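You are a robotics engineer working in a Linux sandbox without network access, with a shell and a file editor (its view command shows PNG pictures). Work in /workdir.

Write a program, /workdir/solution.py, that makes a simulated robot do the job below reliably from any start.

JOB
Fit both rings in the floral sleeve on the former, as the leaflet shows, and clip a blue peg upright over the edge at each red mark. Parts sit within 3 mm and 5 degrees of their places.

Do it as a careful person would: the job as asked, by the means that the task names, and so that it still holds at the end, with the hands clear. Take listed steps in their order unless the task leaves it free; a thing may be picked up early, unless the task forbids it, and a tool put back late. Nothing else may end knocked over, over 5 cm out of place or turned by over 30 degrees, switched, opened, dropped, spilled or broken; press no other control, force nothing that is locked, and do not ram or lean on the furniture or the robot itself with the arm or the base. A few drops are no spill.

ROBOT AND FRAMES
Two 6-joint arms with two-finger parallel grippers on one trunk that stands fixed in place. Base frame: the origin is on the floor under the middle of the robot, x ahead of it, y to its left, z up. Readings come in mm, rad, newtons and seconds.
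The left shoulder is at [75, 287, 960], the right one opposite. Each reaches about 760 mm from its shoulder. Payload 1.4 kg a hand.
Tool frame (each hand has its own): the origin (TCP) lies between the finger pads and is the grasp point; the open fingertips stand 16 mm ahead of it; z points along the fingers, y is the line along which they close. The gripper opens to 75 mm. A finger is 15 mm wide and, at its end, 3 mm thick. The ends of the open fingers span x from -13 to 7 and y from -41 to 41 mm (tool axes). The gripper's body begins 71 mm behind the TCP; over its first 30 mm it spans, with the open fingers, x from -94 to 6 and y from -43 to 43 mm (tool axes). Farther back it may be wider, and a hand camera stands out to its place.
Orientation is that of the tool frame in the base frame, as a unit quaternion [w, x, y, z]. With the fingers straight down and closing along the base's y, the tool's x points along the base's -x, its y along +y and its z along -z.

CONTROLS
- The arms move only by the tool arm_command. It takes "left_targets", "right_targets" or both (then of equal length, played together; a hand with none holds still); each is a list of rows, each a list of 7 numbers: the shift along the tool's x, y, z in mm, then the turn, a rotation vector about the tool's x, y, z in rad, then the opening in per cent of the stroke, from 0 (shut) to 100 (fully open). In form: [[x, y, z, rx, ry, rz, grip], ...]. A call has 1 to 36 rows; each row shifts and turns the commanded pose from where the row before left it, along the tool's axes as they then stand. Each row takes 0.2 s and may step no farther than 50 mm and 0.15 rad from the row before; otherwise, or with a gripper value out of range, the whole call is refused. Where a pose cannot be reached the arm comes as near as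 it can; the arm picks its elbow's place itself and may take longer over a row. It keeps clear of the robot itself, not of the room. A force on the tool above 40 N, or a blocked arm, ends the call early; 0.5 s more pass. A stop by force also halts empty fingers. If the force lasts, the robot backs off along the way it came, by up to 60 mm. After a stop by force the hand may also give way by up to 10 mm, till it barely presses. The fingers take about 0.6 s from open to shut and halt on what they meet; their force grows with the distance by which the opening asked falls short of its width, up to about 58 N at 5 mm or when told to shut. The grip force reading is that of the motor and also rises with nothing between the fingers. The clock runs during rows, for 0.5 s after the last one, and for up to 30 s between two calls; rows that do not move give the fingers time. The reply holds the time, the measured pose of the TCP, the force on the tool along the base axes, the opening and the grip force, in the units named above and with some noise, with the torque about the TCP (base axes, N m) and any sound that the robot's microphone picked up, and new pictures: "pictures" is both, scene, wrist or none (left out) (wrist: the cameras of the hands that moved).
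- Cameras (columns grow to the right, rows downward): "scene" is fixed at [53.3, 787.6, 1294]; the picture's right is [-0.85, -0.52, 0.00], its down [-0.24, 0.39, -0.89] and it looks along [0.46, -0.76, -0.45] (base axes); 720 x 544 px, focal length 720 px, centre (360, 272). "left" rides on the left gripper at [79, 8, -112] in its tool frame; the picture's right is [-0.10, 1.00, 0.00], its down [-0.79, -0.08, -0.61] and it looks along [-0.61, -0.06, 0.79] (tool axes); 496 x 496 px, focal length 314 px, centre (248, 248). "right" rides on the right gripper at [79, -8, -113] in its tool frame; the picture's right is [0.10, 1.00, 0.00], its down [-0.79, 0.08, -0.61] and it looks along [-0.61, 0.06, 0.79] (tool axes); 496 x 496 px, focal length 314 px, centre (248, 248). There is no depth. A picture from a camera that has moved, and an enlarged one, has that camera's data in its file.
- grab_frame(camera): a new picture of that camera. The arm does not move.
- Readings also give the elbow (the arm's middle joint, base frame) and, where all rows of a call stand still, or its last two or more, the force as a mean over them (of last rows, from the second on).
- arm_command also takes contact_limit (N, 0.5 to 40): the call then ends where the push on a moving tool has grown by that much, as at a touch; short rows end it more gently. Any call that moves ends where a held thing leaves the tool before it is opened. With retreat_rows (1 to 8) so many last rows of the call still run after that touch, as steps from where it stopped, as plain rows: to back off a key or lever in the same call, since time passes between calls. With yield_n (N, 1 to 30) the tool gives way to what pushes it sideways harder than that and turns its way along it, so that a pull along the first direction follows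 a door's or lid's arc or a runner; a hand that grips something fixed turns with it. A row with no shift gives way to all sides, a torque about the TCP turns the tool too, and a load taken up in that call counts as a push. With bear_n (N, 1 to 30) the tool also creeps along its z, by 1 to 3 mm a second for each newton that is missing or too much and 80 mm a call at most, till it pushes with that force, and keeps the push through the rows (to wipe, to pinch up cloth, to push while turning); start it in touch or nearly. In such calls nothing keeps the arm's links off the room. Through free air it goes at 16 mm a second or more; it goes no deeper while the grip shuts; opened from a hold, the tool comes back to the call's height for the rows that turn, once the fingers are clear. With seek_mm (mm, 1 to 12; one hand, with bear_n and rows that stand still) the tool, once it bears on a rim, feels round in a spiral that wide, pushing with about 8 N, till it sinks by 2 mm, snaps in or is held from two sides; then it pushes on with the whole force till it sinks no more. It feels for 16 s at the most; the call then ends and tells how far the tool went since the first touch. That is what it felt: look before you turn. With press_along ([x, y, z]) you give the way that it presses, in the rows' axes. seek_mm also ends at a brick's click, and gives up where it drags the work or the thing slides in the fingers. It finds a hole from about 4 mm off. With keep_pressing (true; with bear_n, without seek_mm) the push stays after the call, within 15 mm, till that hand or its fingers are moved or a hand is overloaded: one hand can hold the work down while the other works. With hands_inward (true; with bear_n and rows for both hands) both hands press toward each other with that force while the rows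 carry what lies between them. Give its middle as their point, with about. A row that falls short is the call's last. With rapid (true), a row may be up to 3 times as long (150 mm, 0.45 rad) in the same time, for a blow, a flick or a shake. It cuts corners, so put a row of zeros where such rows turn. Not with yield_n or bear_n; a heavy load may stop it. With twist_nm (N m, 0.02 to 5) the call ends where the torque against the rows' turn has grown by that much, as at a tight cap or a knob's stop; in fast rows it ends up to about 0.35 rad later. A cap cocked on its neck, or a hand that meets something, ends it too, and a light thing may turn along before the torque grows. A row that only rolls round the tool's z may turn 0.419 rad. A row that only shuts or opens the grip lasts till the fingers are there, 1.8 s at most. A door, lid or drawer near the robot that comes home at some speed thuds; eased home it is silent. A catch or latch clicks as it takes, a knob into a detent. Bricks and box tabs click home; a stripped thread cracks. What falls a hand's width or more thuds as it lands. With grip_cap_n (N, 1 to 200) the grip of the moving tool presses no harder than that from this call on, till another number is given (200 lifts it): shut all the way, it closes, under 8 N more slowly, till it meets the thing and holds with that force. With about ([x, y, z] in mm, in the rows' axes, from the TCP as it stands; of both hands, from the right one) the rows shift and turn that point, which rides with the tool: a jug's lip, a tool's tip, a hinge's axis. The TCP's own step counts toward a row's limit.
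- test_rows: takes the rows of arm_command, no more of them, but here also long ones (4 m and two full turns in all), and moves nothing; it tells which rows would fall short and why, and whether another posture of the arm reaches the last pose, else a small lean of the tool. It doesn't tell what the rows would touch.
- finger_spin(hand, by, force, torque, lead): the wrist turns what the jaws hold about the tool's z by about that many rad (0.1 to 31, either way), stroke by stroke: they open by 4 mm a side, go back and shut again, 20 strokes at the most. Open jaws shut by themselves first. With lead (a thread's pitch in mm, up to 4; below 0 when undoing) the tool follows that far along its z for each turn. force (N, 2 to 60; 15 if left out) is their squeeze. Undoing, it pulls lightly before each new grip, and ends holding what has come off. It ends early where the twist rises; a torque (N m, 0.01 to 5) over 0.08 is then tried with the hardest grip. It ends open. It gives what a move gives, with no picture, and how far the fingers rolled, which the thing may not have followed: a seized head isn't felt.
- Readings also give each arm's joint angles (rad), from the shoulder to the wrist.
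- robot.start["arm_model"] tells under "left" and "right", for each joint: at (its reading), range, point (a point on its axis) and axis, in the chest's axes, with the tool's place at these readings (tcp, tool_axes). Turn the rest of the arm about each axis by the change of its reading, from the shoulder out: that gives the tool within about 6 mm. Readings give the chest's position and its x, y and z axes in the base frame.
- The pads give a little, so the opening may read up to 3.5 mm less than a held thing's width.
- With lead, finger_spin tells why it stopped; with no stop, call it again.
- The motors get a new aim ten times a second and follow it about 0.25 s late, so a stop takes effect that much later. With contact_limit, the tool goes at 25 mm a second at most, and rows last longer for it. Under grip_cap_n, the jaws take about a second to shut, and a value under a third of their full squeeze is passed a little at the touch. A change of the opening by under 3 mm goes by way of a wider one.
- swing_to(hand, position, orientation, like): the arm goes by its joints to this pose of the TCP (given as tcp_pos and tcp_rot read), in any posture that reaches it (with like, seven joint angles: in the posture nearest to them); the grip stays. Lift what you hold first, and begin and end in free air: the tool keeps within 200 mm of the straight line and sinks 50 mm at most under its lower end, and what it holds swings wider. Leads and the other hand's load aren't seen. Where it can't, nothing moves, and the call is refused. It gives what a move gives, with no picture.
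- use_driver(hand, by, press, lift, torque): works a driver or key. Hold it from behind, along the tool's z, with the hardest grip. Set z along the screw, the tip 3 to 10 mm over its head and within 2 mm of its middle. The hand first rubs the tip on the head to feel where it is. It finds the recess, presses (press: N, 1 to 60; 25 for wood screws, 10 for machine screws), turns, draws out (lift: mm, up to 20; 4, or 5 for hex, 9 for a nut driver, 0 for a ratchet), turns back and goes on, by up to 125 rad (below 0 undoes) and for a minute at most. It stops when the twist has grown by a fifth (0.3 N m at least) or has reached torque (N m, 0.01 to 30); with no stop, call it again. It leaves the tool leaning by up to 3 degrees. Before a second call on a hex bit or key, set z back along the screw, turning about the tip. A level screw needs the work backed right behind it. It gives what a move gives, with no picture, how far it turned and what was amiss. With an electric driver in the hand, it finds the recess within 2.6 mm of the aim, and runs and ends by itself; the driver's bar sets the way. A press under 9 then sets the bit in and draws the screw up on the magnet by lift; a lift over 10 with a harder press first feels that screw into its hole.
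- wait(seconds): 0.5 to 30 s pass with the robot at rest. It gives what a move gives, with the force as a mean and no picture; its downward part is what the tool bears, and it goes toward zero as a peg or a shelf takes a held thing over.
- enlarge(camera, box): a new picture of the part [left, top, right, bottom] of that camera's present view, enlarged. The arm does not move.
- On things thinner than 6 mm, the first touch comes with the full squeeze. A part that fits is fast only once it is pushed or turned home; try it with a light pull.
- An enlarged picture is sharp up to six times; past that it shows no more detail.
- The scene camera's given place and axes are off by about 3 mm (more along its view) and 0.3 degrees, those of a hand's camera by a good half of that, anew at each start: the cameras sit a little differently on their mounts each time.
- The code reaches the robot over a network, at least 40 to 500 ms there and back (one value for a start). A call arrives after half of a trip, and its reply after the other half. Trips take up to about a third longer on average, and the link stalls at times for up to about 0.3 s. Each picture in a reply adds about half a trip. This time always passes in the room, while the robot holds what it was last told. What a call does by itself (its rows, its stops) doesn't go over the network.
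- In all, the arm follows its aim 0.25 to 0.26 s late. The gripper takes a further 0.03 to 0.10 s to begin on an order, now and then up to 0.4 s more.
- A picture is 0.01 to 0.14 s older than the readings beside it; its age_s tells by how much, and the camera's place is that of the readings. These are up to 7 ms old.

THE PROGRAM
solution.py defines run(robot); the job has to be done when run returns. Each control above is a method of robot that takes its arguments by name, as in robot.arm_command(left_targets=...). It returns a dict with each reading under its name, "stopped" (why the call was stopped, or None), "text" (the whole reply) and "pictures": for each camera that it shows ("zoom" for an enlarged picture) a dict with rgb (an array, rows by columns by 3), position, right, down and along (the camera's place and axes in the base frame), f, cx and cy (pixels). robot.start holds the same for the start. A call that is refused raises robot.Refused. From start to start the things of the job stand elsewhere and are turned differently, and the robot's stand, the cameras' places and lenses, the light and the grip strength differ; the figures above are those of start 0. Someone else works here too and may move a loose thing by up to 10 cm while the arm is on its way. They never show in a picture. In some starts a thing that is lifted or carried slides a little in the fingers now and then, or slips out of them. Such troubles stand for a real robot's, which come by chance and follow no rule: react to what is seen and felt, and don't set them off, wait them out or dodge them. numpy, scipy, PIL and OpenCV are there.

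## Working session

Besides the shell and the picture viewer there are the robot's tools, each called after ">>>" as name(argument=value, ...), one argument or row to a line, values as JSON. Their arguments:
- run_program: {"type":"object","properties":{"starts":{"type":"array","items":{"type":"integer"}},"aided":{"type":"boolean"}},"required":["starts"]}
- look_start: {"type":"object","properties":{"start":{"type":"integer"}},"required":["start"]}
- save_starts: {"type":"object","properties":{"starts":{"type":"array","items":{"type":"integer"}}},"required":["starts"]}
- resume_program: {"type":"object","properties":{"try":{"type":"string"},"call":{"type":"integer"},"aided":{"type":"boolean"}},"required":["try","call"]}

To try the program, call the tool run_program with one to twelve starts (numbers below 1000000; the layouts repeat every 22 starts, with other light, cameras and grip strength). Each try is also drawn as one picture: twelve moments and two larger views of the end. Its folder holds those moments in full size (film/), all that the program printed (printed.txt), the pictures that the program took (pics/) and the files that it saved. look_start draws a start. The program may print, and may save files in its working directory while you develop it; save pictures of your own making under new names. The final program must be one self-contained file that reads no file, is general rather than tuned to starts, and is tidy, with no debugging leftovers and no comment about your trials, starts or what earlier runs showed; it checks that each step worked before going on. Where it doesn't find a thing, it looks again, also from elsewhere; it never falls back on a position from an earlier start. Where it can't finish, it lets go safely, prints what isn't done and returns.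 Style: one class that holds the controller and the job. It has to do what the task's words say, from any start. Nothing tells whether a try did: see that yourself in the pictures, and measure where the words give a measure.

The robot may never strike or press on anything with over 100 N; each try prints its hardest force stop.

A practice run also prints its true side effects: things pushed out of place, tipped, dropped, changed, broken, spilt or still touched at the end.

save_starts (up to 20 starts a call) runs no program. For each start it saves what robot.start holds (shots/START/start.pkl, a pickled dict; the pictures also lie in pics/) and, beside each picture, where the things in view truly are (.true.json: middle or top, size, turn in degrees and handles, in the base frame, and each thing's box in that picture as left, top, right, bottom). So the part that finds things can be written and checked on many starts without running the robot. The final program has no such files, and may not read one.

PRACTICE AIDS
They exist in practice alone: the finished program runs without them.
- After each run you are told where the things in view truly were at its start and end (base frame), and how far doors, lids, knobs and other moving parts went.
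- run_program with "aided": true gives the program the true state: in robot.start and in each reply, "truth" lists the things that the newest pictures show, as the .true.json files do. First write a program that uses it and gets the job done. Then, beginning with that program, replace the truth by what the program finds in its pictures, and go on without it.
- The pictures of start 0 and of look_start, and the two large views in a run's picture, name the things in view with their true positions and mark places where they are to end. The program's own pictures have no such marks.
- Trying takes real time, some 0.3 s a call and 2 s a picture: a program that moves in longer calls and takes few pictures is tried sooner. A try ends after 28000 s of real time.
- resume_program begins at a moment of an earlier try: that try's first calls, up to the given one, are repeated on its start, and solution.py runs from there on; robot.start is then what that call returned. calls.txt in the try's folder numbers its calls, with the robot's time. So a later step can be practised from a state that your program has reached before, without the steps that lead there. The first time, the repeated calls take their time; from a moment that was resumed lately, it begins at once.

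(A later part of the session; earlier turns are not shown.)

```bash
cd /workdir && cat pegs.py
```

```text
    # ------------------------------------------------------------ turning the former

    def stand_by(self, hand):
        """Puts a hand where it is out of the other's way and its camera sees the top of the former."""
        aside, distance = (-25, 440) if hand == 'left' else (45, 500)
        goal = self.vantage(hand, Z * 110, aside * DEG, distance, 33 * DEG)
        if np.linalg.norm(goal[:3, 3] - self.tool(hand)[:3, 3]) > 40:
            self.travel(hand, goal)

    def post_tilt(self, hand, *angles):
        return self.best_tilt(hand, lambda tilt: [raised(post_pinch(a, tilt), 10) for a in angles], 42, 70)

    def turn_former(self, hand, post, goal):
        """Turns the former by one of its posts, till that post stands at the goal's bearing."""
        self.stand_by(other(hand))
        if self.turning:
            self.find_turn(other(hand))
        for _ in range(3):
            begin = yaw_of(self.world['former'].pose) + post * 120 * DEG
            angle = wrap(goal - begin)
            if abs(angle) < 5 * DEG:
                return
            tilt = self.post_tilt(hand, begin, goal).tilt
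            self.debug('turn', hand, post, begin / DEG, goal / DEG, tilt / DEG)

            def grasp(turned=0.0):
                return self.world['former'].pose @ post_pinch(post * 120 * DEG + turned, tilt)

            self.arms[hand].grip = 100 * 33 / STROKE
            self.travel(hand, self.lifted(hand, grasp(), 28))
            self.look(hand)
            axes = turn(Z * begin)
            if not self.settle(hand, self.hover(hand, grasp(), 23), spread([3, 2, 5], 1.3), CORNER, axes):
                raise Trouble('the fingers do not line up with the post')
            self.sink(hand, raised(grasp(), 0.5), CORNER)
            if not self.settle(hand, raised(grasp(), 0.5), spread([3, 2.5, 2], 2.2), CORNER, axes, tries=3):
                raise Trouble('the fingers do not get down beside the post')
            arc = np.linspace(0, angle + 2.5 * DEG * np.sign(angle), int(abs(angle) / (6.5 * DEG)) + 2)
            way_points = self.straight(hand, self.tool(hand), *[raised(grasp(turned), -3) for turned in arc[1:]])
            self.set_grip(hand, 0)
            self.check_grip(hand, 'post', POST_WIDTH - 2.5, POST_WIDTH + 2.5)
            self.turning = angle
            self.follow(hand, way_points, 42, pause=1, opening=33)
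            self.rise(hand, 30)
            self.find_turn(other(hand))
        raise Trouble('the former does not turn')

    def find_turn(self, hand):
        """Measures how far the former has turned, and checks that all on it has come along."""
        parts = ('former', 'sleeve', 'spoked')
        before = {name: self.world[name] for name in (*parts, *self.clipped.values())}

        def suppose(angle, unsure):
            motion = about(before['former'].pose[:3, 3], Z * angle)
            for name, item in before.items():
                more = doubt([1.2, 1.2, 0], [0, 0, unsure * (name != 'sleeve')])
                self.world[name] = moved(item, motion @ item.pose, item.doubt + more)

        view, best = self.snap(hand, Z * 100, 270), None
        for angle in np.linspace(self.turning, 0, int(abs(self.turning) / (12 * DEG)) + 2):
            suppose(angle, 3.5)
            trial = self.match(hand, view, self.camera(hand), {name: self.world[name] for name in ('board', *parts)})
            self.debug_look(hand, view, trial)
            if best is None or trial.score > best.score:
                best = trial
            if found(trial.things['former'], 0.8) and found(trial.things['spoked'], 0.8):
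                break
        suppose(wrap(yaw_of(best.things['former'].pose) - yaw_of(before['former'].pose)), 1.5)
        self.turning = 0
        self.look(hand, view=view)
        self.debug('turned', 'former', self.world['former'].pose[:3, 3], yaw_of(self.world['former'].pose) / DEG, yaw_of(self.world['spoked'].pose) / DEG)
        self.check_seats()

    def check_seats(self):
        """Stops the work where the spoked ring or the sleeve has left its seat."""
        for name in ('spoked', 'sleeve'):
            if not self.in_place(name, 9, 6) and self.world[name].seen > 100:
                raise Trouble(f'the {NAMES[name]} has left its seat')

    # ------------------------------------------------------------ pressing the sleeve home

    def sleeve_rise(self):
        return apply(self.world['sleeve'].pose, Z * SLEEVE_HEIGHT)[2] - RIM

    def find_rise(self, hand):
        """Measures how the sleeve and its pegs have moved: they can ride up on the spoked ring, and tip with it."""
        sleeve, view = self.world['sleeve'], self.snap(hand, Z * 105, 270)
        pegs = [peg_solids(PEG_CLIPPED, inv(sleeve.pose) @ self.world[peg].pose) for peg in self.clipped.values()]
        lever = carry(-SLEEVE_HEIGHT * Z)
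        shade = thing(sum(pegs, sleeve.solids), sleeve.pose, lever @ doubt([0.7, 0.7, 5], [2.5, 2.5, 0]) @ lever.T)
        result = fit(view, self.camera(hand), [self.world['board'], self.world['former'], shade], [self.screen(other(hand))])
        self.debug_look(hand, view, result)
        step = offset(result.things[2].pose, sleeve.pose)
        self.debug('shade moved', step[:3], step[3:] / DEG, result.things[2].share)
        plausible = found(result.things[2], 0.55 if step[2] > 3 else 0.7) and self.sleeve_rise() + step[2] > -1
        if plausible and (abs(step[2]) > 1.5 or np.linalg.norm(step[3:]) > 1.5 * DEG):
            motion, ring = result.things[2].pose @ inv(sleeve.pose), self.world['spoked']
            for name in ('sleeve', *self.clipped.values()):
                item = self.world[name]
                self.world[name] = moved(item, motion @ item.pose, item.doubt + doubt([0.5, 0.5, 1], [0.7, 0.7, 0]))
            self.world['spoked'] = moved(ring, nudge(ring.pose, step * [0, 0, 0, 1, 1, 0]), doubt([0.7, 0.7, 1.5], [2, 2, 0.5]))
        return self.look(hand, view=view)

    def press_place(self, hand, near):
        """The tool's pose for pressing on the sleeve's edge between two marks, near that bearing."""
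        sleeve = self.world['sleeve'].pose
        angle = near + wrap(yaw_of(self.world['spoked'].pose) - near, 40 * DEG)
        edge = apply(sleeve, SLEEVE * spoke(angle - yaw_of(sleeve)) + Z * SLEEVE_HEIGHT)
        goals = [laid_on(edge, angle + (180 + askew) * DEG, 85 * DEG, 13) for askew in sorted(range(-35, 36, 5), key=abs)]
        return max(goals, key=lambda goal: min(self.reach(hand, goal, goal @ DRAWN_BACK), 25))

    def reach_over_edge(self, hand, near):
        """Brings the shut fingers level between two pegs, just over the sleeve's edge."""
        self.arms[hand].grip = 100 * 1 / STROKE
        self.travel(hand, raised(self.press_place(hand, near), 14) @ DRAWN_BACK)
        self.look(hand, holders=())
        place = self.press_place(hand, near)
        self.debug('press place', hand, bearing(place[:3, 2]) / DEG, self.reach(hand, place), self.reach(hand, place @ DRAWN_BACK), self.clearance(hand, place, 1, 'sleeve', 'spoked'))
        self.settle(hand, raised(place, 14) @ DRAWN_BACK, spread([3, 3, 4], 3), CORNER)
        self.pressing[hand] = place
        self.go(hand, raised(place, 14), pace=10)
        self.settle(hand, raised(place, 8), spread([3, 3, 4], 3), CORNER)

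    def pressing_rows(self, *forces):
        """The rows with which the hands over the edge press down with these forces in turn."""
        rows = {}
        for hand, place in self.pressing.items():
            q = self.solve(hand, place)[0]
            rows[hand] = self.rows_to(hand, q - np.outer(forces, forward(self.arms[hand].chain, q)[1][2] / STIFFNESS))
        return rows

    def touch_edge(self):
        """The hands over the edge come down on it lightly."""
        self.send(**self.pressing_rows(-0.5, 0, 1, 2, 3))
        self.debug_bear(self.pressing, [3])
        for hand, place in self.pressing.items():
            if not -12 < (apply(self.tool(hand), CORNER) - apply(place, CORNER))[2] < 6:
                self.send(**self.pressing_rows(1, -1))
                raise Trouble('the fingers do not rest on the edge of the sleeve')

    def bear_down(self, force, hand=None, opening=None):
        """The hands on the edge press with that force for a moment, in which the hand named here opens so wide."""
        ramp = np.linspace(3, force, int(force / 3) + 1)
        up, down = self.pressing_rows(*ramp[1:], force, force), self.pressing_rows(*[force] * 5, *ramp[::-1], 1, -1)
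        rows = {presser: up[presser] + down[presser] for presser in up}
        if hand:
            arm = self.arms[hand]
            rows[hand] = [STILL + [arm.grip]] * len(up[other(hand)]) + [STILL + [100 * opening / STROKE]]
            arm.grip = rows[hand][-1][6]
        self.send(**rows)

    def lift_off(self):
        """Takes the hands that stand over the sleeve's edge away from it."""
        places, self.pressing = self.pressing, {}
        for hand, place in places.items():
            self.go(hand, raised(place, 14), raised(place, 14) @ DRAWN_BACK, pace=14)
        for hand in places:
            self.arms[hand].grip = 100 * 28 / STROKE
            self.stand_by(hand)

    def ready_to_hold(self, hand, mark):
        """Brings a hand over the sleeve's edge while the other has a peg over that mark, if there is room for both.

        Once the pegs reach half round, the snap of one more can set the sleeve riding up unless it is held down.
        """
        angle = yaw_of(self.peg_place(mark))
        if len(self.clipped) >= 4 and (hand == 'right' or angle > 122 * DEG):
            self.debug('## hold down')
            self.reach_over_edge(hand, angle - 60 * DEG if hand == 'left' else angle + 140 * DEG)

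    def press_home(self, allowed):
        """Where the sleeve has ridden up by more than is allowed, presses it back onto its ledge."""
        for tries in range(4):
            self.debug('RISE', self.sleeve_rise(), lean_of(self.world['sleeve'].pose) / DEG)
            if self.sleeve_rise() < allowed + 0.7 * tries:
                return
            try:
                self.debug('##### press sleeve')
                self.reach_over_edge('left', 110 * DEG)
                self.reach_over_edge('right', 280 * DEG)
                self.touch_edge()
                self.bear_down(self.press_force)
            except Trouble as trouble:
                print(f'press_home: {trouble}')
                self.press_force *= 0.9
            self.lift_off()
            for name in ('sleeve', *self.clipped.values()):
                self.world[name].doubt = self.world[name].doubt + doubt([0, 0, 1.5], 0)
            for hand in HANDS:
                self.find_rise(hand)

    # ------------------------------------------------------------ the pegs

    def peg_place(self, mark, lean=PEG_CLIPPED / 2):
        """The pose of a peg whose jaws close evenly on the ring and the sleeve at that mark.

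        At the usual lean its outer half stands upright against the sleeve. Pegs creep upward while the shade
        is handled, so the place lies the lower the more pegs are still to come.
        """
        ring, sleeve = self.world['spoked'].pose, self.world['sleeve'].pose
        angle = yaw_of(ring) + MARKS[mark]
        rim = apply(sleeve, SLEEVE * spoke(angle - yaw_of(sleeve)) + Z * SLEEVE_HEIGHT)
        wall = min((rim - ring[:3, 3]) @ spoke(angle), SLEEVE + 1.2)
        pivot = ring[:3, 3] * [1, 1, 0] + ((wall + RING - WIRE) / 2 + PEG_RISE * lean) * spoke(angle)
        height = RIM + PEG_RISE - PEG_CREEP[len(self.clipped.keys() - {mark})]
        return pose(pivot + Z * height, turn(Z * angle) @ turn(Y * lean))

    def peg_aim(self, mark):
        """Where a peg is let go: its outer jaw must clear the sleeve's edge, and it leans out a little as it bites."""
        return self.peg_place(mark, 4 * DEG) @ pose([0.5, 0, 0.2])

    def peg_tilt(self, hand, angle):
        """The tilt with which that hand best clips a peg on at that bearing."""
        place = pose(SLEEVE * spoke(angle) + Z * (RIM + PEG_RISE + 22), turn(Z * angle) @ turn(Y * PEG_ON_RAIL / 2))
        rack = [racked_peg(2) @ pose(yaw=10 * DEG)] if hand == 'left' else []
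        return self.best_tilt(hand, lambda tilt: [p @ peg_pinch(-np.pi / 2, tilt) for p in [place] + rack], 36, 72)

    def straddle_peg(self, hand, peg, hold):
        """Looks at a standing peg, and brings the open fingers down beside its handles."""
        self.arms[hand].grip = 100 * 32 / STROKE
        grasp = self.world[peg].pose @ hold
        hover = next((z for z in (22, 34, 46) if self.clearance(hand, raised(grasp, z), 32, peg) > 10), 58)
        self.travel(hand, self.lifted(hand, grasp, hover))
        for unsure in (doubt([0.3, 0.6, 1.2], 0.5), doubt([1, 6, 3], [5, 2, 2])):
            self.world[peg].doubt = self.world[peg].doubt + unsure
            self.look(hand)
            if found(self.world[peg], 0.45, 15):
                break
        else:
            raise Trouble('a peg is not in its place')
        rest = self.world[peg].pose
        self.go(hand, raised(rest @ hold, 14), raised(rest @ hold, 1), pace=12)
        self.settle(hand, rest @ hold, spread([2, 1.5, 1.3], 1.5), CORNER, rest[:3, :3])

    def lift_peg(self, hand, peg, hold):
        """Pinches a standing peg's handles, which opens its jaws, and lifts it off."""
        self.straddle_peg(hand, peg, hold)
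        tool = self.tool(hand)
        self.rise(hand, 26, shut=True)
        self.check_grip(hand, peg, 3, 10)
        held = inv(tool) @ self.world[peg].pose
        held = about(CORNER, np.cross(held[:3, 0], Y * np.sign(held[1, 0]))) @ held
        held[1, 3] = 0
        self.hold(hand, peg, thing(peg_solids(PEG_OPEN), held), doubt(0.25, 0.2), doubt([3.5, 0.3, 3.5], [1, 6, 1]), tool)

    def release_peg(self, hand, mark):
        """Lets the held peg's jaws close on the edge, and lifts the fingers clear."""
        if self.pressing:
            self.touch_edge()
        peg = self.clipped[mark] = self.arms[hand].held
        self.let_go(hand, 28)
        self.world[peg] = thing(peg_solids(PEG_CLIPPED), self.world[peg].pose,
                                doubt([1.2, 1.2, 1.8], 2.5), doubt([0.2, 0.2, 0.3], 0.25))
        self.lift_off()
        self.rise(hand, 24)

    def rail_hold(self, hand, peg, place, tilt):
        """A pinch at that tilt on the peg, were it standing at that place on the rail, or None."""
        for askew, spare, room in ((5, 20, 8), (10, 8, 1)):
            hold = peg_pinch((askew - 90) * DEG, tilt)
            if self.reach(hand, place @ hold, raised(place @ hold, 26)) > spare and self.clearance(hand, place @ hold, 32, peg) > room:
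                return hold

    def slide_peg(self, hand, peg, tilt):
        """Slides a peg along the rail to where the fingers can take it at that tilt."""
        start = self.world[peg].pose
        places = (pose([PEG_SLOTS[0][0], y, PEG_SLOTS[0][2]], racked_peg(0)[:3, :3])
                  for y in np.arange(RAIL_END, start[1, 3], 15.0)[::-1])
        places = [place for place in places if self.rail_hold(hand, peg, place, tilt) is not None][:3]
        if not places:
            raise Trouble('a peg cannot be taken from the rail')
        holds = [peg_pinch(heading * DEG, lean * DEG) for heading in (-85, 85) for lean in (40, 30, 20, 10)]
        hold = max(holds, key=lambda h: min(30, self.reach(hand, raised(start @ h, 22), places[-1] @ h)))
        self.debug('slide', peg, start[1, 3], places[-1][1, 3], bearing(hold[:3, 2]) / DEG, np.arccos(-hold[2, 2]) / DEG)
        self.straddle_peg(hand, peg, hold)
        held = inv(self.tool(hand)) @ self.world[peg].pose
        self.go(hand, raised(self.tool(hand), 2), raised(places[-1] @ inv(held), 1), pace=25, shut=True, pause=2, opening=28)
        place = pose([places[-1][0, 3], *(self.tool(hand) @ held)[1:3, 3]], places[-1][:3, :3])
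        self.debug('slid to', place[:3, 3] - places[-1][:3, 3])
        self.world[peg] = moved(self.world[peg], place, doubt([0.3, 2.5, 2], [3, 0.5, 0.5]))
        self.rise(hand, 24)

    def fetch_peg(self, hand, tilt):
        """Takes a peg off the rail: the left hand from the left end of the row, the right from the right end."""
        if not self.racked:
            raise Trouble('no peg is left on the rail')
        peg = (max if hand == 'left' else min)(self.racked, key=lambda name: self.world[name].pose[1, 3])
        if self.rail_hold(hand, peg, self.world[peg].pose, tilt) is None:
            self.slide_peg(hand, peg, tilt)
        hold = self.rail_hold(hand, peg, self.world[peg].pose, tilt)
        if hold is None:
            raise Trouble('a peg cannot be taken from the rail')
        self.debug('fetch', hand, peg, tilt / DEG, bearing(hold[:3, 2]) / DEG)
        self.lift_peg(hand, peg, hold)
        self.racked.remove(peg)

    def peg_stage(self, hand, mark, height=0):
        """The tool's pose with the held peg where it is let go, or hovering so high over that."""
        goal = self.peg_aim(mark) @ inv(self.arms[hand].load.pose)
        return self.hover(hand, goal, height) if height else goal

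    def poise_peg(self, hand, mark):
        """Eases the held peg's open jaws to their place over the edge."""
        jaws = (self.arms[hand].load.pose @ JAWS)[:3, 3]
        self.settle(hand, self.peg_stage(hand, mark, PEG_HOVER), 0.8 * JAWS_WITHIN, jaws, self.peg_aim(mark)[:3, :3], tries=4)

    def bring_peg(self, hand, mark):
        """Carries the held peg to a mark, and watches and corrects it till its open jaws stand just over the edge."""
        arm = self.arms[hand]
        middle = self.peg_place(mark)[:3, 3] * [0.5, 0.5, 0.9]
        self.travel(hand, self.lifted(hand, self.peg_stage(hand, mark), PEG_HOVER + 12))
        self.unsure_hold(hand, 1.5, 2.0)
        self.watch(hand, middle, 200)
        self.go(hand, self.peg_stage(hand, mark, PEG_HOVER), pace=8)
        for attempt in range(7):
            self.poise_peg(hand, mark)
            self.watch(hand, middle, 200, own=attempt % 2 == 0)
            error = offset(inv(self.peg_stage(hand, mark, PEG_HOVER) @ arm.load.pose) @ self.carried(hand).pose @ JAWS, JAWS)
            self.debug('peg error', PEG_HOVER, error[:3], error[3:] / DEG)
            if (np.abs(error) < JAWS_WITHIN * (1 + attempt / 8)).all():
                return
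        raise Trouble('a peg does not line up')

    def seat_peg(self, hand, mark):
        """Lowers the held peg's open jaws astride the edge; where they end amiss, lifts them and does it anew."""
        point, axes = apply(self.arms[hand].load.pose, -Z * 8), self.peg_aim(mark)[:3, :3]
        for attempt in range(10):
            if attempt:
                self.rise(hand, PEG_HOVER + 8, pace=8)
                self.go(hand, self.peg_stage(hand, mark, PEG_HOVER), pace=8)
                self.look(hand, holders=())
                self.poise_peg(hand, mark)
            error = self.sink(hand, self.peg_stage(hand, mark), point) @ axes
            if abs(error[0]) < 3 and np.hypot(0.8 * error[1], error[2]) < 1.1 + 0.12 * attempt:
                return
            if error[2] > 9:
                self.rise(hand, 15)
                break
        raise Trouble('a peg does not get down over the edge')

    def find_peg(self, hand, sight, mark):
        """Whether the peg at that mark is seen. Its long edges also fit at a wrong height, so other heights are tried."""
        peg = self.clipped[mark]
        for height in (-4, 4):
            seed = moved(self.world[peg], raised(self.world[peg].pose, height), doubt([1.2, 1.2, 1.8], 2))
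            trial = self.match(hand, sight.view, sight.camera, {peg: seed}).things[peg]
            self.debug('refit', mark, self.world[peg].share, trial.seen, trial.share, trial.pose[:3, 3] - self.world[peg].pose[:3, 3])
            if sight.good and found(trial, max(self.world[peg].share + 0.08, 0.55)):
                self.world[peg] = trial
        return found(self.world[peg], 0.55)

    def peg_sits(self, mark, shift, lean):
        """Whether the peg at that mark was last seen upright at its place."""
        peg = self.world[self.clipped[mark]]
        error = offset(inv(self.peg_place(mark)) @ peg.pose, np.eye(4))
        self.debug('peg placed', mark, error[:3], error[3:] / DEG, peg.seen, peg.share)
        return np.linalg.norm(error[:3]) < shift and np.linalg.norm(error[3:5]) < lean * DEG

    def clip_peg(self, hand, mark):
        """Clips a peg from the rail over the edge at a mark, and sets it right where it is not."""
        tilt = self.peg_tilt(hand, yaw_of(self.peg_place(mark))).tilt
        self.stand_by(other(hand))
        for attempt in range(3):
            if mark in self.clipped:
                self.lift_peg(hand, self.clipped[mark], peg_pinch(-np.pi / 2, tilt))
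                del self.clipped[mark]
            elif self.arms[hand].held is None:
                self.fetch_peg(hand, tilt)
            self.bring_peg(hand, mark)
            self.ready_to_hold(other(hand), mark)
            self.seat_peg(hand, mark)
            self.release_peg(hand, mark)
            seen = self.find_peg(other(hand), self.find_rise(other(hand)), mark)
            self.look(hand)
            if not seen and not found(self.world[self.clipped[mark]], 0.55):
                raise Trouble('a peg did not stay on the edge')
            self.press_home(3.0)
            self.check_seats()
            if self.peg_sits(mark, 2.2 + 0.3 * attempt, 4 + 0.4 * attempt):
                return

    def plan_pegs(self):
        """The bearings at which the right and the left hand stop turning each post, and the hand for the peg before it."""
        def post(hand, angle):
            return self.post_tilt(hand, angle).cost

        def peg(hand, angle):
            return self.peg_tilt(hand, angle).cost

        def strain(*costs):
            return max(costs) + 0.1 * sum(costs)

        last = min(np.array([120, 125]) * DEG, key=lambda a: 8 * (a > 121 * DEG) + strain(
            post('left', a), post('right', a + 120 * DEG), peg('right', a + 20 * DEG), min(peg(h, a - 20 * DEG) for h in HANDS)))
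        half = min(np.arange(160, 201, 10) * DEG, key=lambda a: strain(post('left', a), post('right', a), peg('right', a - 60 * DEG)))
        return half, last, 'left' if peg('left', last - 20 * DEG) < max(peg('right', last - 20 * DEG), 80) else 'right'

    # ------------------------------------------------------------ the job

    def steps(self):
        """The leaflet's steps. The former is turned to bring each mark within reach, and ends as it stood."""
        for step in (self.survey, self.fit_plain_ring, self.fit_sleeve, self.fit_spoked_ring):
            yield step,
        half, last, hand = self.plan_pegs()
        self.debug('plan', half / DEG, last / DEG, hand)
        for post in (2, 0, 1):
            yield self.turn_former, 'right', post, 200 * DEG if post == 1 and half < 185 * DEG else half
            yield self.clip_peg, 'right', (3 * post - 2) % 9
            yield self.turn_former, 'right', post, half
            yield self.turn_former, 'left', post, last
            yield self.clip_peg, hand, (3 * post - 1) % 9
            yield self.clip_peg, 'right', 3 * post
        yield self.press_home, 1.5

    def recover(self):
        """After a step has failed: finds out what the hands still hold, and lifts them clear."""
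        self.lift_off()
        for hand, arm in self.arms.items():
            if arm.held is not None and self.width(hand) < 0.45 * arm.held_width:
                self.debug('LOST', hand, arm.held, self.carried(hand).pose[:3, 3])
                name = arm.held
                self.let_go(hand, 20)
                self.racked.discard(name)
                if name not in NAMES:
                    del self.world[name]
            elif arm.held is None and arm.grip == 0:
                self.set_grip(hand, min(self.width(hand) + 14, STROKE))
            if arm.sightings and self.clearance(hand, self.tool(hand), self.width(hand)) < 25:
                self.rise(hand, 20)
                self.go(hand, self.lifted(hand, self.tool(hand), 35), pace=20)

    def attempt(self, step, *arguments):
        """Does a step; where it fails, recovers and does it anew."""
        for tries_left in (3, 2, 1, 0):
            try:
                return step(*arguments)
            except (Trouble, self.robot.Refused) as trouble:
                print(f'{step.__name__}: {trouble}')
                self.debug('TROUBLE', trouble)
                self.recover()
                if not tries_left:
                    raise

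    def withdraw(self):
        """Puts back whatever a hand still holds, and takes the hands away from the work."""
        for hand, arm in self.arms.items():
            if arm.held is not None:
                self.travel(hand, self.lifted(hand, arm.origin, 40))
                self.settle(hand, raised(arm.origin, 30), spread([1.5, 1.5, 4], 1.5), CORNER)
                self.descend(hand, arm.origin, spread(2, 2), np.eye(3))
                self.let_go(hand, arm.held_width + 14)
                self.rise(hand, 30)
            if arm.sightings:
                self.stand_by(hand)

    def undone(self):
        """What is not done, after a last look with both cameras."""
        if 'spoked' in self.fitted:
            for hand in HANDS:
                sight = self.look(hand, Z * 105, 270)
                for mark in self.clipped:
                    self.find_peg(hand, sight, mark)
            self.fitted -= {name for name in ('sleeve', 'spoked') if not self.in_place(name, 3, 5)}
        amiss = [f'the {NAMES[name]} is not in its place' for name in HOME if name not in self.fitted]
        amiss += [f'the peg at mark {mark + 1} sits amiss' for mark in self.clipped if not self.peg_sits(mark, 3, 5)]
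        return amiss + [f'mark {mark + 1} has no peg' for mark in range(9) if mark not in self.clipped]

    def run(self):
        try:
            for step in self.steps():
                self.debug_step(step)
                self.attempt(*step)
        except (Trouble, self.robot.Refused):
            print('The job is given up.')
        try:
            self.attempt(self.withdraw)
        except (Trouble, self.robot.Refused):
            print('The hands could not be withdrawn.')
        amiss = self.undone()
        print('Not done: ' + '; '.join(amiss) + '.' if amiss else 'Done.')
```

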